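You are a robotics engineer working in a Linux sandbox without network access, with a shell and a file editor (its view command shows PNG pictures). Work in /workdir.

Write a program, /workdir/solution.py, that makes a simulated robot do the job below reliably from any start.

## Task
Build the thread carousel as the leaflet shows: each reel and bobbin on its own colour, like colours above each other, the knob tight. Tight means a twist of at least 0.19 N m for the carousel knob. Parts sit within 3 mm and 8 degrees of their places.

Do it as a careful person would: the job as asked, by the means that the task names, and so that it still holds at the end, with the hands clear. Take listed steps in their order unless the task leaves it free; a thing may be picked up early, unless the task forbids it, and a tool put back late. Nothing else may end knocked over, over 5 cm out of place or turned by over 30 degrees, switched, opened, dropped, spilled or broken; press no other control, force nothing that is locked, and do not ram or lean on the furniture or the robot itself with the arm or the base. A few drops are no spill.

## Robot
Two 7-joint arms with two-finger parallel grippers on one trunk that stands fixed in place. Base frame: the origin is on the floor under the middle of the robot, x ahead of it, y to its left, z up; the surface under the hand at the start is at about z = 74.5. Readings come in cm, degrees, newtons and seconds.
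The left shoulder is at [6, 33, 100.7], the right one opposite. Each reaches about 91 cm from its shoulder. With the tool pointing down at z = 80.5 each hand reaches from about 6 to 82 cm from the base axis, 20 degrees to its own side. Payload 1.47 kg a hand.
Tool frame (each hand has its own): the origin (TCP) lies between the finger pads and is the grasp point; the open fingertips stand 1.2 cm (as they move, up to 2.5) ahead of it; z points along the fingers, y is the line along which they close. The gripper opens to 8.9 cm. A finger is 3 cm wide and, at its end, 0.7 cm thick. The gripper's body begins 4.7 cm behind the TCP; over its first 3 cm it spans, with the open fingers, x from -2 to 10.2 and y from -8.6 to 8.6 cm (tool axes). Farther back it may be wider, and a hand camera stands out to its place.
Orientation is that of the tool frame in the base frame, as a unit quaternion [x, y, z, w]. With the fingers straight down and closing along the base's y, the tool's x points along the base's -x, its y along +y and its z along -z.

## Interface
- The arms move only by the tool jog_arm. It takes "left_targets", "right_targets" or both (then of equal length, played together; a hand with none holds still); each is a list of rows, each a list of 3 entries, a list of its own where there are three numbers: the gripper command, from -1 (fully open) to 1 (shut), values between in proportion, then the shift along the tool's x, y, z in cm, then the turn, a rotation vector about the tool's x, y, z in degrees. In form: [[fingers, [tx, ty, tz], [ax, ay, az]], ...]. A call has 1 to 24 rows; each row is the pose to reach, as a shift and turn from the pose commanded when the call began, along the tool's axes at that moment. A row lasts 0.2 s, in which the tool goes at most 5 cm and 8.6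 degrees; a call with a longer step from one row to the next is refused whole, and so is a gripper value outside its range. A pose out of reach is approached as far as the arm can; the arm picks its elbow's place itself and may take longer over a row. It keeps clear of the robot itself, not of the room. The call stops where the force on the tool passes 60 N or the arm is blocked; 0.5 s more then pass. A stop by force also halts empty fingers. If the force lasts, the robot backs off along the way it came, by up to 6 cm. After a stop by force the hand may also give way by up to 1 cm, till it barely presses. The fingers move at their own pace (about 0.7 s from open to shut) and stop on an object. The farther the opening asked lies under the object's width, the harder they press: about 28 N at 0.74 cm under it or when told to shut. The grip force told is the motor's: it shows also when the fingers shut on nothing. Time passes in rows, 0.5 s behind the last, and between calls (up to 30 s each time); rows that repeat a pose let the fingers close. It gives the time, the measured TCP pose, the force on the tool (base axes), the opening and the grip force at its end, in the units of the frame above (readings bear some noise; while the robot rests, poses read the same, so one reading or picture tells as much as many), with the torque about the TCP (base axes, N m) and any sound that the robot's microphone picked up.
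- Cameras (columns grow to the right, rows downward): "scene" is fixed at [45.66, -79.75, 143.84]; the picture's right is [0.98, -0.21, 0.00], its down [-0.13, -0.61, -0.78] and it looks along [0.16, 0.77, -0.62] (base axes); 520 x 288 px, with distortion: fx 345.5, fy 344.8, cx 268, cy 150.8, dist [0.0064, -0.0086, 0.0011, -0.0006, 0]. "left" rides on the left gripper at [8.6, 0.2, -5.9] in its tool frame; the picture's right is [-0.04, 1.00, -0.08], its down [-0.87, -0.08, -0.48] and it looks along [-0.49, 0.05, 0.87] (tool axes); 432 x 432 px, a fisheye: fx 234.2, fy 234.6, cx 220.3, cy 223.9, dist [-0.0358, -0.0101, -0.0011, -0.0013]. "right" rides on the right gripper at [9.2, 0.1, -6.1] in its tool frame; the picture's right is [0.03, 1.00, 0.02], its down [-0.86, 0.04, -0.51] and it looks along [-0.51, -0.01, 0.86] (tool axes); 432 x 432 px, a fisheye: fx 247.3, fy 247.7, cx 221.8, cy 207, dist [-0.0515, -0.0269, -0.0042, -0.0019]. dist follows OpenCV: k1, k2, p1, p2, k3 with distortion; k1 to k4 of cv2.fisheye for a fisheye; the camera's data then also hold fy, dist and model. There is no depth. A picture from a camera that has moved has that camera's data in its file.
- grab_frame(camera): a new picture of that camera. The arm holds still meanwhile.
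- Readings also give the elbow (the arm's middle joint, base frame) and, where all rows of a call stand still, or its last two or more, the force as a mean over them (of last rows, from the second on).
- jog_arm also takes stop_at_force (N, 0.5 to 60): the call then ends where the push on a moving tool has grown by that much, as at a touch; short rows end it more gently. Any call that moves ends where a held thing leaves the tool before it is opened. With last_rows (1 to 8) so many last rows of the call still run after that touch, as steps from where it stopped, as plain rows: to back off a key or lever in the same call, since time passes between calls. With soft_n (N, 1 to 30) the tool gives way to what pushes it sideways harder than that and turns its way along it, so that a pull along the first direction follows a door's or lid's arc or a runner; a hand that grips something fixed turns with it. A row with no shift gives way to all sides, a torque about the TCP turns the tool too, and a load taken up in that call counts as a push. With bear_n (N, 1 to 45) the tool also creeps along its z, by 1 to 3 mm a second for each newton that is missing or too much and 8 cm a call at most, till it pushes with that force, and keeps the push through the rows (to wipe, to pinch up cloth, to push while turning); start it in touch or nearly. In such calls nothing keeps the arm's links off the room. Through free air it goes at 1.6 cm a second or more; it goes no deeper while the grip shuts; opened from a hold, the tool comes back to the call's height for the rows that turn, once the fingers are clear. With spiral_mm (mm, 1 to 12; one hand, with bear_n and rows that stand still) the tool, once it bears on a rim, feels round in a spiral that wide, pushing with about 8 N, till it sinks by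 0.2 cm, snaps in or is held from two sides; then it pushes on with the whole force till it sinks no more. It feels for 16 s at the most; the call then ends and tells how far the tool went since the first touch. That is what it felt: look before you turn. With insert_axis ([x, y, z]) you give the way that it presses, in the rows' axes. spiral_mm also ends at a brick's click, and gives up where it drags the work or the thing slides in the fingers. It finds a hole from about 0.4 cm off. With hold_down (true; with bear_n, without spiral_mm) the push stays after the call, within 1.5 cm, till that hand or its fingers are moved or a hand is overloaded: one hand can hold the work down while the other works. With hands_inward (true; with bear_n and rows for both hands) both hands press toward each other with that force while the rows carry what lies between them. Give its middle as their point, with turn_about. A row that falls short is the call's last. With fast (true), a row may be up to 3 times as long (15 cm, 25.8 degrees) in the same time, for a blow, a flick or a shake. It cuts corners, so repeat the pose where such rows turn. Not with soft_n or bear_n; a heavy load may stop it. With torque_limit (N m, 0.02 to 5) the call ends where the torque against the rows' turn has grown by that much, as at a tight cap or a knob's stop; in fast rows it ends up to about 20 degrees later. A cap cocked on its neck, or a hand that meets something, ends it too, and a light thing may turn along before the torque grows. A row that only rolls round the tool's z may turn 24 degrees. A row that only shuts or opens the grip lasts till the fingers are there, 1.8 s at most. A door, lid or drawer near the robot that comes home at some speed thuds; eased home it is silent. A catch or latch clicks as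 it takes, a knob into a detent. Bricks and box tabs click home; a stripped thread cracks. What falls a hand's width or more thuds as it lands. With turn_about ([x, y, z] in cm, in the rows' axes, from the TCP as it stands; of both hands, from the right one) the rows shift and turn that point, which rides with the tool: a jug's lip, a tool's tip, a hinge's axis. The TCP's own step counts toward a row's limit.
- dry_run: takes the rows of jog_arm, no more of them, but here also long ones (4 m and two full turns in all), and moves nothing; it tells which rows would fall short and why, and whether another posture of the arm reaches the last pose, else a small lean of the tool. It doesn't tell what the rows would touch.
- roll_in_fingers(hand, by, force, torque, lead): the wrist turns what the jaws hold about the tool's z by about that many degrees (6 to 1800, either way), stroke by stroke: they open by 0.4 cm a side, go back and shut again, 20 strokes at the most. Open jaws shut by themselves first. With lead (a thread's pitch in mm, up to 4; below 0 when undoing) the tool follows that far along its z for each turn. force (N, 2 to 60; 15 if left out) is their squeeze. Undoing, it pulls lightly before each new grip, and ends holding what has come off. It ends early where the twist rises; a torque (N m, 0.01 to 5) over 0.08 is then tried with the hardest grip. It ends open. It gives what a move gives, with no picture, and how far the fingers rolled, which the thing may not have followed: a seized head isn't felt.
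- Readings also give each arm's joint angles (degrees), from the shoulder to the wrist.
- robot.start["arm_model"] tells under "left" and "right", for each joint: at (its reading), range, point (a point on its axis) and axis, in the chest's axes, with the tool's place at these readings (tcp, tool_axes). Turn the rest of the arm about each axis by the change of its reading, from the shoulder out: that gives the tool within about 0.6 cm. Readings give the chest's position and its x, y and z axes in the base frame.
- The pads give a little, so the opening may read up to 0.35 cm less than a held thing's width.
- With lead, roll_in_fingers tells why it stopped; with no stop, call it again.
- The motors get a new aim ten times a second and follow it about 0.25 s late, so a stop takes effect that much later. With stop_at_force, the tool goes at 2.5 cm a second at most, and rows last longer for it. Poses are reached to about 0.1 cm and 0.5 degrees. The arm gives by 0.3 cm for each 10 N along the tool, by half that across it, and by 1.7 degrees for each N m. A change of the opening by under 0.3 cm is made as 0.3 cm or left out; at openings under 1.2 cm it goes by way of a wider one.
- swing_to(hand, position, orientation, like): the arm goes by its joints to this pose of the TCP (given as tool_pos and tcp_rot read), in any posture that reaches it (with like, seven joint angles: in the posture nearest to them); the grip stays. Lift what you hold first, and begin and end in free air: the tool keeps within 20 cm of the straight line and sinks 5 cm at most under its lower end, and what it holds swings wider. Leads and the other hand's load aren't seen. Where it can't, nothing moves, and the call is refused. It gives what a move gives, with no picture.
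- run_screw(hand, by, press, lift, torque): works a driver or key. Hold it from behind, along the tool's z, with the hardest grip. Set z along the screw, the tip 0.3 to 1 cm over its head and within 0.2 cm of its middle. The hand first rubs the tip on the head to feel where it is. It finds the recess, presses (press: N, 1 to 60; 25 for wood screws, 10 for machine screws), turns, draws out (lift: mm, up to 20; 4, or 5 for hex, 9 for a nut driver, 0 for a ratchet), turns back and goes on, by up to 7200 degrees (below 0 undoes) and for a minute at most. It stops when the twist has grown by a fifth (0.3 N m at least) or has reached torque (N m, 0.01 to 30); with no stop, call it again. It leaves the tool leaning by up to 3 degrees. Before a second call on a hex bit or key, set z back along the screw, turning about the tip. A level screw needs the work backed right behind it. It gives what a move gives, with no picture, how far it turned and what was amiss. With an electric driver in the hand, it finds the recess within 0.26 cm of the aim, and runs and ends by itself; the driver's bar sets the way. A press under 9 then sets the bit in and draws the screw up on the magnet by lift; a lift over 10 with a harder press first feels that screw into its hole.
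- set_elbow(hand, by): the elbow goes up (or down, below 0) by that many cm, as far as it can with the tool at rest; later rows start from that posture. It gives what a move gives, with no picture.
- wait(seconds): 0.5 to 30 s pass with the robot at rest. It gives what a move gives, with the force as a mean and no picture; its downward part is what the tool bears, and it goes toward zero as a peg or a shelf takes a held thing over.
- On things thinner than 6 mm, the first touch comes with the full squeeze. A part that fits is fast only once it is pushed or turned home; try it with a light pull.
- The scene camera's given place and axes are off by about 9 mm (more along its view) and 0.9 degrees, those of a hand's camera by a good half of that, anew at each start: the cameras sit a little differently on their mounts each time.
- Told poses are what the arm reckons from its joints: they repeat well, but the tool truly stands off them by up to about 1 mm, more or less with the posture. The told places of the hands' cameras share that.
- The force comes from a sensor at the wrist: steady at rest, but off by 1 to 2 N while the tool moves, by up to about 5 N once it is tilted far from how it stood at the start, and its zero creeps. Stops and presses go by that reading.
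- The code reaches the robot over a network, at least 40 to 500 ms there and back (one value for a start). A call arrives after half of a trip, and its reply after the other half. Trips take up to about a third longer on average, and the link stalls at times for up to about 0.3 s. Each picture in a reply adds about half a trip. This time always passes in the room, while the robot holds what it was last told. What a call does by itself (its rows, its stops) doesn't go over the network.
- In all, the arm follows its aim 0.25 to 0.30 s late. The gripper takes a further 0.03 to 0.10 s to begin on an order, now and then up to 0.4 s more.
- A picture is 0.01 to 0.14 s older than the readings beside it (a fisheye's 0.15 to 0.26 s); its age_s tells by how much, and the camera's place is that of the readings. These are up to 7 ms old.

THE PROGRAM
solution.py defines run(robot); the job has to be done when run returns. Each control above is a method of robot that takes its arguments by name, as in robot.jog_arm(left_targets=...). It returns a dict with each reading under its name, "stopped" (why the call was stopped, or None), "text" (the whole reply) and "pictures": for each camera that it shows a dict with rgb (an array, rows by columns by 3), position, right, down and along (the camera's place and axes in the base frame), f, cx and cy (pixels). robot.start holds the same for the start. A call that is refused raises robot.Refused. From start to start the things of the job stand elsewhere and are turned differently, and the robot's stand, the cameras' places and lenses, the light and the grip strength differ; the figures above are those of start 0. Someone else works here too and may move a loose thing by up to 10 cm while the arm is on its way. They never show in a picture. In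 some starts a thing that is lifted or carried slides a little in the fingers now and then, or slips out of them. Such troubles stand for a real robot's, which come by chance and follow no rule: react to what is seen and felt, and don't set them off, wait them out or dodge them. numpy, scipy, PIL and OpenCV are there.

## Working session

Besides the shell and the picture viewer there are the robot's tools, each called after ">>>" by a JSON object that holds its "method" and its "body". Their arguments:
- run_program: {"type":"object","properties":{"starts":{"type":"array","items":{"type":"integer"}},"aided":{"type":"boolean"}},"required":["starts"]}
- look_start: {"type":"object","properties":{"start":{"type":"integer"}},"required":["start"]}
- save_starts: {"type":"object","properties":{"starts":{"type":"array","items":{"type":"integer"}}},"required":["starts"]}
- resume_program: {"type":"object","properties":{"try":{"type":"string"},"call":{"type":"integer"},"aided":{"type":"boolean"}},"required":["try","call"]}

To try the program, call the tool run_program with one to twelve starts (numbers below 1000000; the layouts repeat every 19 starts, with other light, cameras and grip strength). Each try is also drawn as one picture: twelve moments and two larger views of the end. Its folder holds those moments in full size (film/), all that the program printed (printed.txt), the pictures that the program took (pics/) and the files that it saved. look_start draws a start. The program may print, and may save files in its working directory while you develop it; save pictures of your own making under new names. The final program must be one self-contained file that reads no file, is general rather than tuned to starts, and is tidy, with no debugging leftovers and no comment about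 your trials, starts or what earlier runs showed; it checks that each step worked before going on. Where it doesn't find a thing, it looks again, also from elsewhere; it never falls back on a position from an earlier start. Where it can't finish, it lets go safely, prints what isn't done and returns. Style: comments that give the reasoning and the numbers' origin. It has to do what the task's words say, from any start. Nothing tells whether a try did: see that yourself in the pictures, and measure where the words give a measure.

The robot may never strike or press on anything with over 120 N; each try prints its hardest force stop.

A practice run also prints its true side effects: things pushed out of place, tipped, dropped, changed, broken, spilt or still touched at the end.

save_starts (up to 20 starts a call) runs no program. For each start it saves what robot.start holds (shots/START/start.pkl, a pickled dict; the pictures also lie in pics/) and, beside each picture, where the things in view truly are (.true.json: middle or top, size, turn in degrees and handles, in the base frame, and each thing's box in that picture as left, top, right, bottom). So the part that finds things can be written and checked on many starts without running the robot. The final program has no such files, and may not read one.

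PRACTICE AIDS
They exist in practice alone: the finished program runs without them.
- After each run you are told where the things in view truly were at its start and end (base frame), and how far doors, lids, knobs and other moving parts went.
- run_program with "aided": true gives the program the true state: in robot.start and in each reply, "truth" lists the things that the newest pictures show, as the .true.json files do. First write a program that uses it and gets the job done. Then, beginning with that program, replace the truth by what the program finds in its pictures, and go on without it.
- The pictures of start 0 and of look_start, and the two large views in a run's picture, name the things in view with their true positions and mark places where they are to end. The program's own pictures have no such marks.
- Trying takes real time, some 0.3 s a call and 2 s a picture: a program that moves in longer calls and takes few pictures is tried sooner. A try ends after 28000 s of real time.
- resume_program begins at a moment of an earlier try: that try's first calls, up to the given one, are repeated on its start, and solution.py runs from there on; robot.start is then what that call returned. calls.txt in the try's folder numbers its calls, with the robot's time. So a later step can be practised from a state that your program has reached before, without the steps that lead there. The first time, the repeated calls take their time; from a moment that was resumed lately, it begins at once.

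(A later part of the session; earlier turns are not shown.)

>>> {"method": "run_program", "body": {"starts": [4001,4106,4203,4303,4403,4500,4616,4710,4801,4905,5003,5100]}}

```text
start 4001: the program ran to its end; ended at 967 s after 371 calls; force stops 0; side effects: none; picture: runs/030_start4001/film.png
truly, at the start (base frame, cm): carousel base middle [59.8, 5.8, 83.1], turned -168.0 degrees; red cotton reel middle [75.3, 43.5, 77.7], turned -53.0 degrees; red machine bobbin middle [55.0, 22.0, 76.8], turned -77.0 degrees; green cotton reel middle [70.0, 19.6, 78.4], turned 103.0 degrees; green machine bobbin middle [57.2, 28.5, 76.8], turned -170.0 degrees; yellow cotton reel middle [63.4, 34.4, 78.4], turned -12.0 degrees; yellow machine bobbin middle [52.1, 34.2, 76.8], turned 64.0 degrees; blue cotton reel middle [47.0, 39.5, 77.7], turned -82.0 degrees; blue machine bobbin middle [68.6, 37.4, 76.8], turned 149.0 degrees; orange cotton reel middle [61.6, 28.1, 78.4], turned -104.0 degrees; orange machine bobbin middle [76.4, 28.1, 76.1], turned 52.0 degrees; purple cotton reel middle [65.8, 27.2, 78.4], turned -23.0 degrees; purple machine bobbin middle [51.9, 27.8, 76.8], turned -93.0 degrees; black cotton reel middle [74.5, 37.8, 77.7], turned -122.0 degrees; black machine bobbin middle [56.8, 33.9, 76.8], turned -52.0 degrees; wooden spacer middle [77.7, 20.1, 79.3], turned 162.0 degrees
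truly, at the end (base frame, cm): carousel base middle [47.3, 0.6, 83.1], turned -22.0 degrees; red cotton reel middle [45.3, -4.6, 79.2], turned 32.0 degrees; red machine bobbin middle [45.7, -3.5, 85.8], turned 176.0 degrees; green cotton reel middle [50.1, -4.3, 79.2], turned 127.0 degrees; green machine bobbin middle [49.5, -3.3, 85.8], turned 30.0 degrees; yellow cotton reel middle [52.8, -0.2, 79.2], turned 147.0 degrees; yellow machine bobbin middle [51.6, -0.1, 85.8], turned -88.0 degrees; blue cotton reel middle [51.4, 4.5, 79.2], turned -34.0 degrees; blue machine bobbin middle [50.5, 3.6, 85.8], turned 149.0 degrees; orange cotton reel middle [46.9, 6.3, 79.2], turned -9.0 degrees; orange machine bobbin middle [47.0, 5.0, 85.8], turned -88.0 degrees; purple cotton reel middle [42.7, 3.8, 79.2], turned -178.0 degrees; purple machine bobbin middle [43.7, 3.1, 85.8], turned 144.0 degrees; black cotton reel middle [41.9, -1.1, 79.2], turned -103.0 degrees; black machine bobbin middle [43.1, -0.7, 85.8], turned 73.0 degrees; wooden spacer middle [47.3, 0.6, 80.8], turned -50.0 degrees
The carousel is built.

start 4106: the program ran to its end; ended at 1036 s after 378 calls; force stops 0; side effects: none; picture: runs/030_start4106/film.png
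truly, at the start (base frame, cm): carousel base middle [65.4, -10.2, 82.0], turned 34.0 degrees; orange cotton reel middle [68.6, 21.6, 77.3], turned -19.0 degrees; orange machine bobbin middle [48.8, 20.0, 74.8], turned -35.0 degrees; purple cotton reel middle [61.7, 15.3, 77.3], turned 54.0 degrees; purple machine bobbin middle [65.7, 30.4, 75.6], turned 161.0 degrees; yellow cotton reel middle [55.0, 32.8, 76.5], turned 174.0 degrees; yellow machine bobbin middle [56.3, 13.8, 75.6], turned -123.0 degrees; green cotton reel middle [66.8, 16.3, 77.3], turned -58.0 degrees; green machine bobbin middle [61.4, 21.3, 75.6], turned 75.0 degrees; blue cotton reel middle [75.6, 28.2, 77.3], turned -67.0 degrees; blue machine bobbin middle [64.7, 26.3, 75.6], turned -93.0 degrees; red cotton reel middle [72.1, 4.5, 75.7], turned 6.0 degrees; red machine bobbin middle [53.9, 23.8, 75.6], turned 75.0 degrees; black cotton reel middle [61.7, 32.3, 76.5], turned 12.0 degrees; black machine bobbin middle [53.0, 17.6, 75.6], turned -98.0 degrees; wooden spacer middle [66.8, 10.2, 78.9], turned -175.0 degrees
truly, at the end (base frame, cm): 
The carousel is built.

start 4203: the program ran to its end; ended at 1001 s after 426 calls; force stops 0; side effects: none; picture: runs/030_start4203/film.png
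truly, at the start (base frame, cm): carousel base middle [65.3, -0.9, 83.0], turned -73.0 degrees; orange cotton reel middle [63.9, 17.8, 78.3], turned 130.0 degrees; orange machine bobbin middle [80.7, 9.2, 75.8], turned -5.0 degrees; green cotton reel middle [67.9, 31.5, 78.3], turned 129.0 degrees; green machine bobbin middle [60.6, 28.1, 76.6], turned 59.0 degrees; yellow cotton reel middle [76.9, 23.0, 78.3], turned 161.0 degrees; yellow machine bobbin middle [57.2, 32.4, 76.6], turned -5.0 degrees; blue cotton reel middle [83.9, 29.6, 76.7], turned -82.0 degrees; blue machine bobbin middle [54.6, 17.4, 75.8], turned 6.0 degrees; purple cotton reel middle [71.4, 24.6, 78.3], turned 140.0 degrees; purple machine bobbin middle [65.7, 24.0, 76.6], turned 75.0 degrees; red cotton reel middle [82.5, 23.3, 77.5], turned 32.0 degrees; red machine bobbin middle [68.2, 27.4, 76.6], turned 176.0 degrees; black cotton reel middle [71.3, 20.3, 78.3], turned -159.0 degrees; black machine bobbin middle [57.3, 21.2, 76.6], turned 58.0 degrees; wooden spacer middle [73.4, 32.3, 79.9], turned 125.0 degrees
truly, at the end (base frame, cm): carousel base middle [47.8, -1.3, 83.0], turned -93.0 degrees; orange cotton reel middle [42.0, -1.1, 79.1], turned 17.0 degrees; orange machine bobbin middle [43.3, -1.1, 85.9], turned -179.0 degrees; green cotton reel middle [43.9, -5.7, 79.1], turned -177.0 degrees; green machine bobbin middle [44.8, -4.7, 85.9], turned -138.0 degrees; yellow cotton reel middle [48.8, -7.0, 79.1], turned -139.0 degrees; yellow machine bobbin middle [48.6, -5.9, 85.9], turned -117.0 degrees; blue cotton reel middle [52.9, -4.1, 79.1], turned -40.0 degrees; blue machine bobbin middle [51.8, -3.6, 85.9], turned -8.0 degrees; purple cotton reel middle [53.1, 0.9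, 79.1], turned 132.0 degrees; purple machine bobbin middle [52.0, 0.3, 85.9], turned -174.0 degrees; red cotton reel middle [49.4, 4.2, 79.1], turned 109.0 degrees; red machine bobbin middle [49.1, 3.0, 85.9], turned -157.0 degrees; black cotton reel middle [44.5, 3.4, 79.1], turned 29.0 degrees; black machine bobbin middle [45.1, 2.3, 85.9], turned -142.0 degrees; wooden spacer middle [47.8, -1.4, 80.7], turned 129.0 degrees
The base: stopped in row 18 (left hand): the held thing left the tool; the commanded pose is now the measured one
The purple reel: it is no longer there
The carousel is built.

start 4303: the program ran to its end; ended at 995 s after 406 calls; force stops 0; side effects: none; picture: runs/030_start4303/film.png
truly, at the start (base frame, cm): carousel base middle [66.5, -14.0, 81.8], turned -51.0 degrees; orange cotton reel middle [61.5, 20.8, 77.2], turned 148.0 degrees; orange machine bobbin middle [78.2, 3.8, 74.8], turned 25.0 degrees; red cotton reel middle [66.4, 18.8, 77.2], turned 114.0 degrees; red machine bobbin middle [71.4, 23.4, 75.6], turned 83.0 degrees; yellow cotton reel middle [50.4, 5.4, 76.4], turned -108.0 degrees; yellow machine bobbin middle [56.3, 12.5, 75.6], turned 169.0 degrees; blue cotton reel middle [49.9, 22.4, 75.7], turned -97.0 degrees; blue machine bobbin middle [55.8, 18.8, 75.6], turned -77.0 degrees; green cotton reel middle [55.5, 8.3, 77.2], turned -29.0 degrees; green machine bobbin middle [62.4, 14.6, 75.6], turned 131.0 degrees; purple cotton reel middle [66.0, 11.5, 77.2], turned -103.0 degrees; purple machine bobbin middle [58.8, 26.3, 75.6], turned 88.0 degrees; black cotton reel middle [78.7, 10.7, 76.4], turned 44.0 degrees; black machine bobbin middle [53.1, 15.6, 75.6], turned -52.0 degrees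; wooden spacer middle [69.9, 4.0, 78.8], turned -149.0 degrees
truly, at the end (base frame, cm): 
The carousel is built.

start 4403: the program ran to its end; ended at 1113 s after 384 calls; force stops 0; side effects: none; picture: runs/030_start4403/film.png
truly, at the start (base frame, cm): carousel base middle [57.9, -7.5, 81.9], turned -166.0 degrees; blue cotton reel middle [77.0, 5.9, 76.6], turned 18.0 degrees; blue machine bobbin middle [50.4, 28.1, 75.0], turned -132.0 degrees; green cotton reel middle [67.3, 19.3, 77.3], turned 108.0 degrees; green machine bobbin middle [60.7, 17.3, 75.7], turned 59.0 degrees; yellow cotton reel middle [75.1, 25.6, 77.3], turned 2.0 degrees; yellow machine bobbin middle [57.6, 21.8, 75.7], turned 17.0 degrees; red cotton reel middle [73.2, 21.0, 77.3], turned 64.0 degrees; red machine bobbin middle [56.1, 14.6, 75.7], turned 152.0 degrees; orange cotton reel middle [70.8, 16.7, 77.3], turned -54.0 degrees; orange machine bobbin middle [77.6, 19.0, 75.0], turned -160.0 degrees; purple cotton reel middle [66.9, 25.7, 77.3], turned -72.0 degrees; purple machine bobbin middle [59.1, 29.1, 75.7], turned 142.0 degrees; black cotton reel middle [64.5, 15.1, 77.3], turned 74.0 degrees; black machine bobbin middle [54.5, 20.5, 75.7], turned -5.0 degrees; wooden spacer middle [49.4, 13.6, 78.2], turned 25.0 degrees
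truly, at the end (base frame, cm): carousel base middle [45.7, -2.3, 81.9], turned -164.0 degrees; blue cotton reel middle [44.1, 3.1, 78.1], turned 64.0 degrees; blue machine bobbin middle [44.5, 1.9, 84.7], turned -104.0 degrees; green cotton reel middle [40.5, -0.2, 78.1], turned -13.0 degrees; green machine bobbin middle [41.7, -0.6, 84.7], turned -169.0 degrees; yellow cotton reel middle [40.9, -5.0, 78.1], turned 10.0 degrees; yellow machine bobbin middle [41.8, -4.4, 84.7], turned -100.0 degrees; red cotton reel middle [44.8, -7.8, 78.1], turned 117.0 degrees; red machine bobbin middle [44.9, -6.5, 84.7], turned -103.0 degrees; orange cotton reel middle [49.4, -6.4, 78.1], turned 35.0 degrees; orange machine bobbin middle [48.6, -5.5, 84.7], turned -178.0 degrees; purple cotton reel middle [51.2, -1.9, 78.1], turned -77.0 degrees; purple machine bobbin middle [50.1, -1.9, 84.7], turned 146.0 degrees; black cotton reel middle [49.0, 2.3, 78.1], turned 74.0 degrees; black machine bobbin middle [48.2, 1.4, 84.7], turned 19.0 degrees; wooden spacer middle [45.7, -2.2, 79.7], turned 20.0 degrees
The blue reel: it slipped out
The carousel is built.

start 4500: the program ran to its end; ended at 1011 s after 398 calls; force stops 0; side effects: none; picture: runs/030_start4500/film.png
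truly, at the start (base frame, cm): carousel base middle [58.0, -0.2, 81.3], turned 143.0 degrees; orange cotton reel middle [63.5, 29.5, 76.8], turned 145.0 degrees; orange machine bobbin middle [58.1, 29.5, 75.2], turned -70.0 degrees; green cotton reel middle [60.0, 23.9, 76.8], turned 175.0 degrees; green machine bobbin middle [54.7, 24.8, 75.2], turned -102.0 degrees; yellow cotton reel middle [67.7, 25.4, 76.8], turned -58.0 degrees; yellow machine bobbin middle [57.4, 34.1, 75.2], turned -158.0 degrees; blue cotton reel middle [77.2, 35.3, 76.0], turned 134.0 degrees; blue machine bobbin middle [48.7, 18.5, 74.5], turned 121.0 degrees; purple cotton reel middle [73.1, 20.2, 76.8], turned 9.0 degrees; purple machine bobbin middle [60.5, 38.4, 74.5], turned -83.0 degrees; red cotton reel middle [78.6, 30.0, 75.3], turned 89.0 degrees; red machine bobbin middle [55.9, 17.3, 75.2], turned 170.0 degrees; black cotton reel middle [64.8, 33.8, 76.8], turned 90.0 degrees; black machine bobbin middle [54.9, 28.9, 75.2], turned -33.0 degrees; wooden spacer middle [62.3, 17.4, 78.3], turned 53.0 degrees
truly, at the end (base frame, cm): carousel base middle [48.3, 0.6, 81.3], turned 165.0 degrees; orange machine bobbin middle [49.5, 4.7, 83.9], turned -41.0 degrees; green cotton reel middle [45.1, 5.0, 77.5], turned -100.0 degrees; green machine bobbin middle [45.8, 4.1, 83.9], turned -19.0 degrees; yellow cotton reel middle [42.9, 0.8, 77.5], turned 97.0 degrees; yellow machine bobbin middle [44.1, 0.8, 83.9], turned 39.0 degrees; blue cotton reel middle [44.8, -3.5, 77.5], turned 76.0 degrees; blue machine bobbin middle [45.5, -2.6, 83.9], turned 52.0 degrees; purple cotton reel middle [49.3, -4.7, 77.5], turned 77.0 degrees; purple machine bobbin middle [49.1, -3.7, 83.9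], turned 26.0 degrees; red cotton reel middle [53.2, -1.9, 77.5], turned 88.0 degrees; red machine bobbin middle [52.1, -1.4, 83.9], turned 169.0 degrees; black cotton reel middle [53.3, 2.8, 77.5], turned 36.0 degrees; black machine bobbin middle [52.2, 2.3, 83.9], turned 83.0 degrees; wooden spacer middle [48.3, 0.6, 79.1], turned 47.0 degrees; bobbin deck middle [48.3, 0.6, 83.9], turned 165.0 degrees
The purple bobbin: the fingers met something
The purple bobbin: it is no longer there
The carousel is built.

start 4616: the program ran to its end; ended at 937 s after 368 calls; force stops 0; side effects: none; picture: runs/030_start4616/film.png
truly, at the start (base frame, cm): carousel base middle [66.1, -4.1, 81.3], turned -54.0 degrees; orange cotton reel middle [65.8, 14.7, 76.9], turned -151.0 degrees; orange machine bobbin middle [55.4, 20.1, 75.3], turned -57.0 degrees; red cotton reel middle [63.3, 21.2, 76.9], turned 81.0 degrees; red machine bobbin middle [54.2, 15.1, 75.3], turned 83.0 degrees; yellow cotton reel middle [77.1, 7.4, 76.1], turned 163.0 degrees; yellow machine bobbin middle [57.9, 22.8, 75.3], turned -57.0 degrees; purple cotton reel middle [69.9, 19.3, 76.9], turned -61.0 degrees; purple machine bobbin middle [59.8, 25.5, 75.3], turned 102.0 degrees; green cotton reel middle [65.2, 28.5, 76.9], turned 149.0 degrees; green machine bobbin middle [60.8, 13.0, 75.3], turned 131.0 degrees; blue cotton reel middle [75.7, 29.7, 76.1], turned 131.0 degrees; blue machine bobbin middle [69.8, 28.6, 75.3], turned -98.0 degrees; black cotton reel middle [48.8, 14.8, 76.1], turned 79.0 degrees; black machine bobbin middle [54.7, 23.8, 75.3], turned -127.0 degrees; wooden spacer middle [76.6, 22.8, 77.7], turned 83.0 degrees
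truly, at the end (base frame, cm): carousel base middle [41.7, 2.0, 81.3], turned -49.0 degrees; orange cotton reel middle [37.7, -1.4, 77.6], turned 176.0 degrees; orange machine bobbin middle [38.8, -1.0, 84.0], turned 80.0 degrees; red cotton reel middle [42.0, -3.4, 77.6], turned -86.0 degrees; red machine bobbin middle [42.3, -2.2, 84.0], turned 74.0 degrees; yellow cotton reel middle [46.1, -1.2, 77.6], turned 37.0 degrees; yellow machine bobbin middle [45.4, -0.2, 84.0], turned -78.0 degrees; purple cotton reel middle [46.9, 3.5, 77.6], turned 40.0 degrees; purple machine bobbin middle [45.7, 3.4, 84.0], turned -163.0 degrees; green cotton reel middle [43.9, 7.0, 77.6], turned 99.0 degrees; green machine bobbin middle [43.1, 6.0, 84.0], turned 134.0 degrees; blue cotton reel middle [39.2, 6.8, 77.6], turned -16.0 degrees; blue machine bobbin middle [39.5, 5.6, 84.0], turned 2.0 degrees; black cotton reel middle [36.5, 3.0, 77.6], turned -157.0 degrees; black machine bobbin middle [37.6, 2.5, 84.0], turned 174.0 degrees; wooden spacer middle [41.7, 2.0, 79.2], turned 84.0 degrees
The carousel is built.

start 4710: the program ran to its end; ended at 947 s after 395 calls; force stops 0; side effects: none; picture: runs/030_start4710/film.png
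truly, at the start (base frame, cm): carousel base middle [73.4, -9.3, 83.1], turned 102.0 degrees; red cotton reel middle [58.6, 26.6, 77.7], turned 0.0 degrees; red machine bobbin middle [71.6, 12.1, 76.8], turned 7.0 degrees; orange cotton reel middle [76.4, 29.7, 78.5], turned 76.0 degrees; orange machine bobbin middle [66.8, 15.8, 76.8], turned -66.0 degrees; yellow cotton reel middle [86.5, 17.5, 77.7], turned -111.0 degrees; yellow machine bobbin middle [72.2, 26.7, 76.8], turned 156.0 degrees; green cotton reel middle [75.7, 15.5, 78.5], turned 5.0 degrees; green machine bobbin middle [64.3, 21.4, 76.8], turned 173.0 degrees; blue cotton reel middle [58.2, 14.8, 77.7], turned 13.0 degrees; blue machine bobbin middle [64.5, 29.1, 76.8], turned 83.0 degrees; purple cotton reel middle [75.8, 23.7, 78.5], turned 140.0 degrees; purple machine bobbin middle [67.8, 32.0, 76.8], turned 83.0 degrees; black cotton reel middle [83.7, 25.3, 78.5], turned 85.0 degrees; black machine bobbin middle [70.7, 22.3, 76.8], turned -77.0 degrees; wooden spacer middle [85.7, 8.6, 79.3], turned 50.0 degrees
truly, at the end (base frame, cm): carousel base middle [46.8, 0.2, 83.1], turned 91.0 degrees; red cotton reel middle [52.6, 0.3, 79.2], turned 32.0 degrees; red machine bobbin middle [51.3, 0.3, 86.0], turned 2.0 degrees; orange cotton reel middle [50.4, 4.8, 79.2], turned 55.0 degrees; orange machine bobbin middle [49.5, 3.8, 86.0], turned 74.0 degrees; yellow cotton reel middle [45.5, 5.8, 79.2], turned -27.0 degrees; yellow machine bobbin middle [45.7, 4.6, 86.0], turned -169.0 degrees; green cotton reel middle [41.6, 2.7, 79.2], turned 7.0 degrees; green machine bobbin middle [42.8, 2.1, 86.0], turned 103.0 degrees; blue cotton reel middle [41.7, -2.3, 79.2], turned -138.0 degrees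; blue machine bobbin middle [42.8, -1.8, 86.0], turned -170.0 degrees; purple cotton reel middle [45.7, -5.4, 79.2], turned -170.0 degrees; purple machine bobbin middle [45.9, -4.1, 86.0], turned -175.0 degrees; black cotton reel middle [50.4, -4.2, 79.2], turned 89.0 degrees; black machine bobbin middle [49.6, -3.2, 86.0], turned 171.0 degrees; wooden spacer middle [46.9, 0.2, 80.9], turned 44.0 degrees
The carousel is built.

start 4801: the program ran to its end; ended at 1041 s after 385 calls; force stops 0; side effects: none; picture: runs/030_start4801/film.png
truly, at the start (base frame, cm): carousel base middle [55.4, -1.8, 81.8], turned 90.0 degrees; orange cotton reel middle [57.9, 30.7, 77.2], turned 106.0 degrees; orange machine bobbin middle [51.8, 30.5, 75.6], turned -62.0 degrees; green cotton reel middle [60.6, 21.0, 77.2], turned 124.0 degrees; green machine bobbin middle [46.5, 30.4, 75.6], turned 174.0 degrees; yellow cotton reel middle [69.5, 8.6, 76.5], turned 25.0 degrees; yellow machine bobbin middle [62.7, 13.7, 75.6], turned -32.0 degrees; blue cotton reel middle [53.0, 16.5, 77.2], turned -93.0 degrees; blue machine bobbin middle [43.5, 24.9, 74.8], turned 113.0 degrees; purple cotton reel middle [61.8, 27.5, 77.2], turned 171.0 degrees; purple machine bobbin middle [51.4, 21.5, 75.6], turned 114.0 degrees; red cotton reel middle [71.9, 23.9, 76.5], turned -47.0 degrees; red machine bobbin middle [57.2, 27.8, 75.6], turned 88.0 degrees; black cotton reel middle [71.0, 15.4, 76.8], turned 101.0 degrees; black machine bobbin middle [48.2, 20.8, 75.6], turned 160.0 degrees; wooden spacer middle [65.0, 32.0, 78.8], turned -118.0 degrees
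truly, at the end (base frame, cm): carousel base middle [45.7, -2.5, 81.8], turned 70.0 degrees; orange cotton reel middle [51.1, -4.3, 78.0], turned -87.0 degrees; orange machine bobbin middle [49.9, -3.9, 84.6], turned -80.0 degrees; green cotton reel middle [50.6, 0.4, 78.0], turned 170.0 degrees; green machine bobbin middle [49.4, -0.1, 84.6], turned -176.0 degrees; yellow machine bobbin middle [46.2, 1.9, 84.6], turned 61.0 degrees; blue machine bobbin middle [42.6, 0.6, 84.6], turned -131.0 degrees; purple cotton reel middle [40.2, -3.1, 78.0], turned 30.0 degrees; purple machine bobbin middle [41.4, -2.9, 84.6], turned -117.0 degrees; red cotton reel middle [42.8, -7.2, 78.0], turned -2.0 degrees; red machine bobbin middle [43.4, -6.2, 84.6], turned 4.0 degrees; black cotton reel middle [47.6, -7.7, 78.0], turned 18.0 degrees; black machine bobbin middle [47.2, -6.6, 84.6], turned 13.0 degrees; wooden spacer middle [45.7, -2.4, 79.6], turned -111.0 degrees; bobbin deck middle [45.7, -2.5, 84.6], turned 71.0 degrees; brass dish middle [45.7, -2.4, 86.3], turned 1.0 degrees
The dish: it is no longer there
The carousel is built.

start 4905: the program ran to its end; ended at 1155 s after 397 calls; force stops 0; side effects: none; picture: runs/030_start4905/film.png
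truly, at the start (base frame, cm): carousel base middle [66.8, -7.5, 81.2], turned 129.0 degrees; orange cotton reel middle [66.8, 29.3, 76.7], turned 105.0 degrees; orange machine bobbin middle [51.2, 15.1, 74.4], turned 177.0 degrees; green cotton reel middle [75.4, 18.2, 76.7], turned 39.0 degrees; green machine bobbin middle [59.6, 23.8, 75.1], turned -81.0 degrees; yellow cotton reel middle [66.8, 21.4, 76.7], turned -29.0 degrees; yellow machine bobbin middle [57.5, 16.6, 75.1], turned 63.0 degrees; blue cotton reel middle [75.8, 24.3, 76.7], turned -148.0 degrees; blue machine bobbin middle [78.8, 10.4, 74.4], turned -41.0 degrees; red cotton reel middle [80.4, 31.3, 75.9], turned 76.0 degrees; red machine bobbin middle [58.8, 28.1, 75.1], turned 18.0 degrees; purple cotton reel middle [68.0, 16.6, 76.7], turned -117.0 degrees; purple machine bobbin middle [61.7, 17.1, 75.1], turned 128.0 degrees; black cotton reel middle [59.1, 13.3, 76.7], turned 117.0 degrees; black machine bobbin middle [55.0, 26.9, 75.1], turned 63.0 degrees; wooden spacer middle [66.6, 12.8, 78.2], turned 76.0 degrees
truly, at the end (base frame, cm): carousel base middle [47.2, -0.1, 81.2], turned 146.0 degrees; orange cotton reel middle [50.3, 4.4, 77.4], turned 98.0 degrees; orange machine bobbin middle [49.6, 3.5, 83.8], turned 79.0 degrees; green cotton reel middle [45.6, 5.0, 77.4], turned 110.0 degrees; green machine bobbin middle [45.9, 3.9, 83.8], turned 12.0 degrees; yellow cotton reel middle [42.1, 1.8, 77.4], turned 177.0 degrees; yellow machine bobbin middle [43.3, 1.3, 83.8], turned -77.0 degrees; blue cotton reel middle [42.6, -3.0, 77.4], turned 164.0 degrees; blue machine bobbin middle [43.7, -2.4, 83.8], turned -100.0 degrees; red cotton reel middle [46.6, -5.5, 77.4],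 turned 149.0 degrees; red machine bobbin middle [46.8, -4.4, 83.8], turned -9.0 degrees; purple cotton reel middle [51.0, -4.1, 77.4], turned -29.0 degrees; purple machine bobbin middle [50.3, -3.2, 83.8], turned 122.0 degrees; black cotton reel middle [52.7, 0.4, 77.4], turned 116.0 degrees; black machine bobbin middle [51.5, 0.3, 83.8], turned -157.0 degrees; wooden spacer middle [47.2, -0.2, 79.0], turned 75.0 degrees
The orange bobbin: it is no longer there
The blue bobbin: it slipped out
The carousel is built.

start 5003: the program ran to its end; ended at 1094 s after 418 calls; force stops 0; side effects: none; picture: runs/030_start5003/film.png
truly, at the start (base frame, cm): carousel base middle [61.4, -7.8, 82.1], turned 98.0 degrees; red cotton reel middle [75.5, 16.3, 77.5], turned 43.0 degrees; red machine bobbin middle [52.8, 19.8, 75.9], turned 56.0 degrees; green cotton reel middle [65.5, 30.4, 77.5], turned 66.0 degrees; green machine bobbin middle [54.8, 29.6, 75.9], turned 3.0 degrees; yellow cotton reel middle [50.7, 14.3, 76.8], turned 53.0 degrees; yellow machine bobbin middle [54.6, 15.2, 75.9], turned -82.0 degrees; blue cotton reel middle [60.3, 18.7, 77.5], turned 62.0 degrees; blue machine bobbin middle [61.6, 27.0, 75.9], turned -140.0 degrees; orange cotton reel middle [66.1, 17.5, 77.5], turned -42.0 degrees; orange machine bobbin middle [58.1, 10.6, 75.9], turned 84.0 degrees; purple cotton reel middle [64.6, 22.8, 77.5], turned -56.0 degrees; purple machine bobbin middle [60.9, 30.4, 75.9], turned -56.0 degrees; black cotton reel middle [72.9, 33.7, 77.5], turned 118.0 degrees; black machine bobbin middle [68.9, 28.8, 75.9], turned -35.0 degrees; wooden spacer middle [79.3, 21.1, 78.3], turned 118.0 degrees
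truly, at the end (base frame, cm): carousel base middle [46.0, -2.2, 82.1], turned 92.0 degrees; red cotton reel middle [51.6, -2.0, 78.3], turned -50.0 degrees; red machine bobbin middle [50.5, -2.0, 84.9], turned 4.0 degrees; green cotton reel middle [49.3, 2.3, 78.3], turned -123.0 degrees; green machine bobbin middle [48.5, 1.4, 84.9], turned -121.0 degrees; yellow cotton reel middle [44.5, 3.2, 78.3], turned 109.0 degrees; yellow machine bobbin middle [44.8, 2.0, 84.9], turned -73.0 degrees; blue cotton reel middle [40.9, 0.0, 78.3], turned -174.0 degrees; blue machine bobbin middle [41.9, -0.6, 84.9], turned 121.0 degrees; orange cotton reel middle [41.1, -4.9, 78.3], turned -28.0 degrees; orange machine bobbin middle [42.8, -3.8, 85.3], turned -48.0 degrees; purple cotton reel middle [45.0, -7.8, 78.3], turned -96.0 degrees; purple machine bobbin middle [45.3, -6.7, 84.9], turned 145.0 degrees; black cotton reel middle [49.7, -6.4, 78.3], turned 162.0 degrees; black machine bobbin middle [49.0, -5.5, 84.9], turned -66.0 degrees; wooden spacer middle [46.0, -2.2, 79.9], turned 120.0 degrees
The orange reel: it is no longer there
The orange bobbin: it slipped out
The black bobbin: it slipped out
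The carousel is built.

start 5100: the program ran to its end; ended at 1134 s after 390 calls; force stops 0; side effects: none; picture: runs/030_start5100/film.png
truly, at the start (base frame, cm): carousel base middle [62.2, 11.4, 82.2], turned 40.0 degrees; green cotton reel middle [67.7, 48.6, 77.5], turned 61.0 degrees; green machine bobbin middle [52.4, 44.8, 75.9], turned -113.0 degrees; red cotton reel middle [74.7, 40.0, 76.7], turned 126.0 degrees; red machine bobbin middle [58.6, 31.6, 75.9], turned 99.0 degrees; yellow cotton reel middle [75.8, 27.0, 76.7], turned -2.0 degrees; yellow machine bobbin middle [58.7, 41.7, 75.9], turned -88.0 degrees; orange cotton reel middle [56.4, 35.8, 77.5], turned -130.0 degrees; orange machine bobbin middle [47.9, 26.3, 75.1], turned -2.0 degrees; purple cotton reel middle [63.9, 35.6, 77.5], turned 148.0 degrees; purple machine bobbin middle [49.4, 42.4, 75.9], turned 51.0 degrees; blue cotton reel middle [58.7, 48.3, 77.5], turned -70.0 degrees; blue machine bobbin middle [54.8, 40.6, 75.9], turned 158.0 degrees; black cotton reel middle [77.3, 33.4, 76.0], turned -72.0 degrees; black machine bobbin middle [51.6, 39.4, 75.9], turned 49.0 degrees; wooden spacer middle [67.7, 31.3, 79.1], turned 99.0 degrees
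truly, at the end (base frame, cm): carousel base middle [41.8, 5.7, 82.2], turned 30.0 degrees; green cotton reel middle [44.7, 0.7, 78.3], turned -80.0 degrees; green machine bobbin middle [44.1, 1.8, 85.0], turned -171.0 degrees; red cotton reel middle [47.5, 4.9, 78.3], turned 15.0 degrees; red machine bobbin middle [46.3, 4.9, 85.0], turned -18.0 degrees; yellow machine bobbin middle [45.2, 8.7, 85.0], turned -89.0 degrees; purple cotton reel middle [37.1, 8.9, 78.3], turned 113.0 degrees; purple machine bobbin middle [38.2, 8.2, 85.0], turned -39.0 degrees; blue cotton reel middle [36.4, 4.1, 78.3], turned 34.0 degrees; blue machine bobbin middle [37.5, 4.4, 85.0], turned 52.0 degrees; black cotton reel middle [39.7, 0.4, 78.3], turned -138.0 degrees; black machine bobbin middle [40.2, 1.5, 85.0], turned -19.0 degrees; wooden spacer middle [41.9, 5.7, 79.9], turned 107.0 degrees; bobbin deck middle [41.8, 5.7, 85.0], turned 29.0 degrees; brass dish middle [41.8, 5.7, 86.8], turned -18.0 degrees; pink pincushion middle [41.8, 5.7, 87.6], turned -73.0 degrees
The blue bobbin: it is no longer there
The carousel is built.
```

```bash
cd /workdir && cat dev/ends.py; python dev/ends.py 030; ls runs/030_start5003 runs/030_start5003/pics | head -150; cat runs/030_start5003/printed.txt
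```

```text
import cv2, glob, sys, numpy as np
ims=[]
for d in sorted(glob.glob(f'/workdir/runs/{sys.argv[1]}_start*')):
    f=sorted(glob.glob(d+'/film/*.png'))[-1]; im=cv2.imread(f)
    # the pink cushion marks the carousel
    h=cv2.cvtColor(cv2.GaussianBlur(im,(0,0),1),cv2.COLOR_BGR2HSV)
    first=cv2.imread(sorted(glob.glob(d+'/film/*.png'))[0])
    m=(h[...,1]>130)&(h[...,2]>70)&((h[...,0]>22)&(h[...,0]<175))&(np.abs(im.astype(int)-first).sum(2)>60)
    s=cv2.GaussianBlur(m.astype(np.float32),(0,0),18); y,x=np.unravel_index(s.argmax(),s.shape)
    r=int(im.shape[1]*0.11)
    c=cv2.copyMakeBorder(im,r,r,r,r,0)[y:y+2*r,x:x+2*r]; c=cv2.resize(c,(330,330),interpolation=cv2.INTER_CUBIC)
    cv2.putText(c,d.split('start')[-1],(4,18),0,.6,(0,255,255),2); ims.append(c)
while len(ims)%4: ims.append(ims[0]*0)
cv2.imwrite('/workdir/dev/o.png',np.vstack([np.hstack(ims[i:i+4]) for i in range(0,len(ims),4)])); print(im.shape)
(400, 640, 3)
runs/030_start5003:
calls.txt
film
film.png
pics
printed.txt
solution.py

runs/030_start5003/pics:
000_left.json
000_left.png
000_right.json
000_right.png
000_scene.json
000_scene.png
004_right.json
004_right.png
007_right.json
007_right.png
009_right.json
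009_right.png
012_right.json
012_right.png
014_right.json
014_right.png
017_right.json
017_right.png
019_right.json
019_right.png
022_right.json
022_right.png
024_right.json
024_right.png
027_right.json
027_right.png
029_right.json
029_right.png
032_right.json
032_right.png
034_right.json
034_right.png
037_right.json
037_right.png
039_right.json
039_right.png
042_right.json
042_right.png
047_left.json
047_left.png
049_left.json
049_left.png
052_left.json
052_left.png
054_left.json
054_left.png
057_left.json
057_left.png
059_left.json
059_left.png
062_left.json
062_left.png
064_left.json
064_left.png
067_left.json
067_left.png
069_left.json
069_left.png
072_left.json
072_left.png
074_left.json
074_left.png
079_left.json
079_left.png
081_left.json
081_left.png
085_right.json
085_right.png
097_right.json
097_right.png
101_left.json
101_left.png
103_left.json
103_left.png
107_left.json
107_left.png
109_left.json
109_left.png
123_left.json
123_left.png
126_left.json
126_left.png
128_left.json
128_left.png
131_left.json
131_left.png
133_left.json
133_left.png
139_left.json
139_left.png
142_left.json
142_left.png
144_left.json
144_left.png
149_left.json
149_left.png
151_left.json
151_left.png
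156_left.json
156_left.png
159_left.json
159_left.png
161_left.json
161_left.png
165_left.json
165_left.png
167_left.json
167_left.png
173_left.json
173_left.png
175_left.json
175_left.png
178_left.json
178_left.png
181_left.json
181_left.png
183_left.json
183_left.png
188_left.json
188_left.png
191_left.json
191_left.png
193_left.json
193_left.png
195_left.json
195_left.png
197_left.json
197_left.png
199_left.json
199_left.png
202_left.json
202_left.png
204_left.json
204_left.png
207_left.json
207_left.png
209_left.json
209_left.png
215_left.json
215_left.png
217_left.json
The orange reel: it is no longer there
The orange bobbin: it slipped out
The black bobbin: it slipped out
The carousel is built.
```

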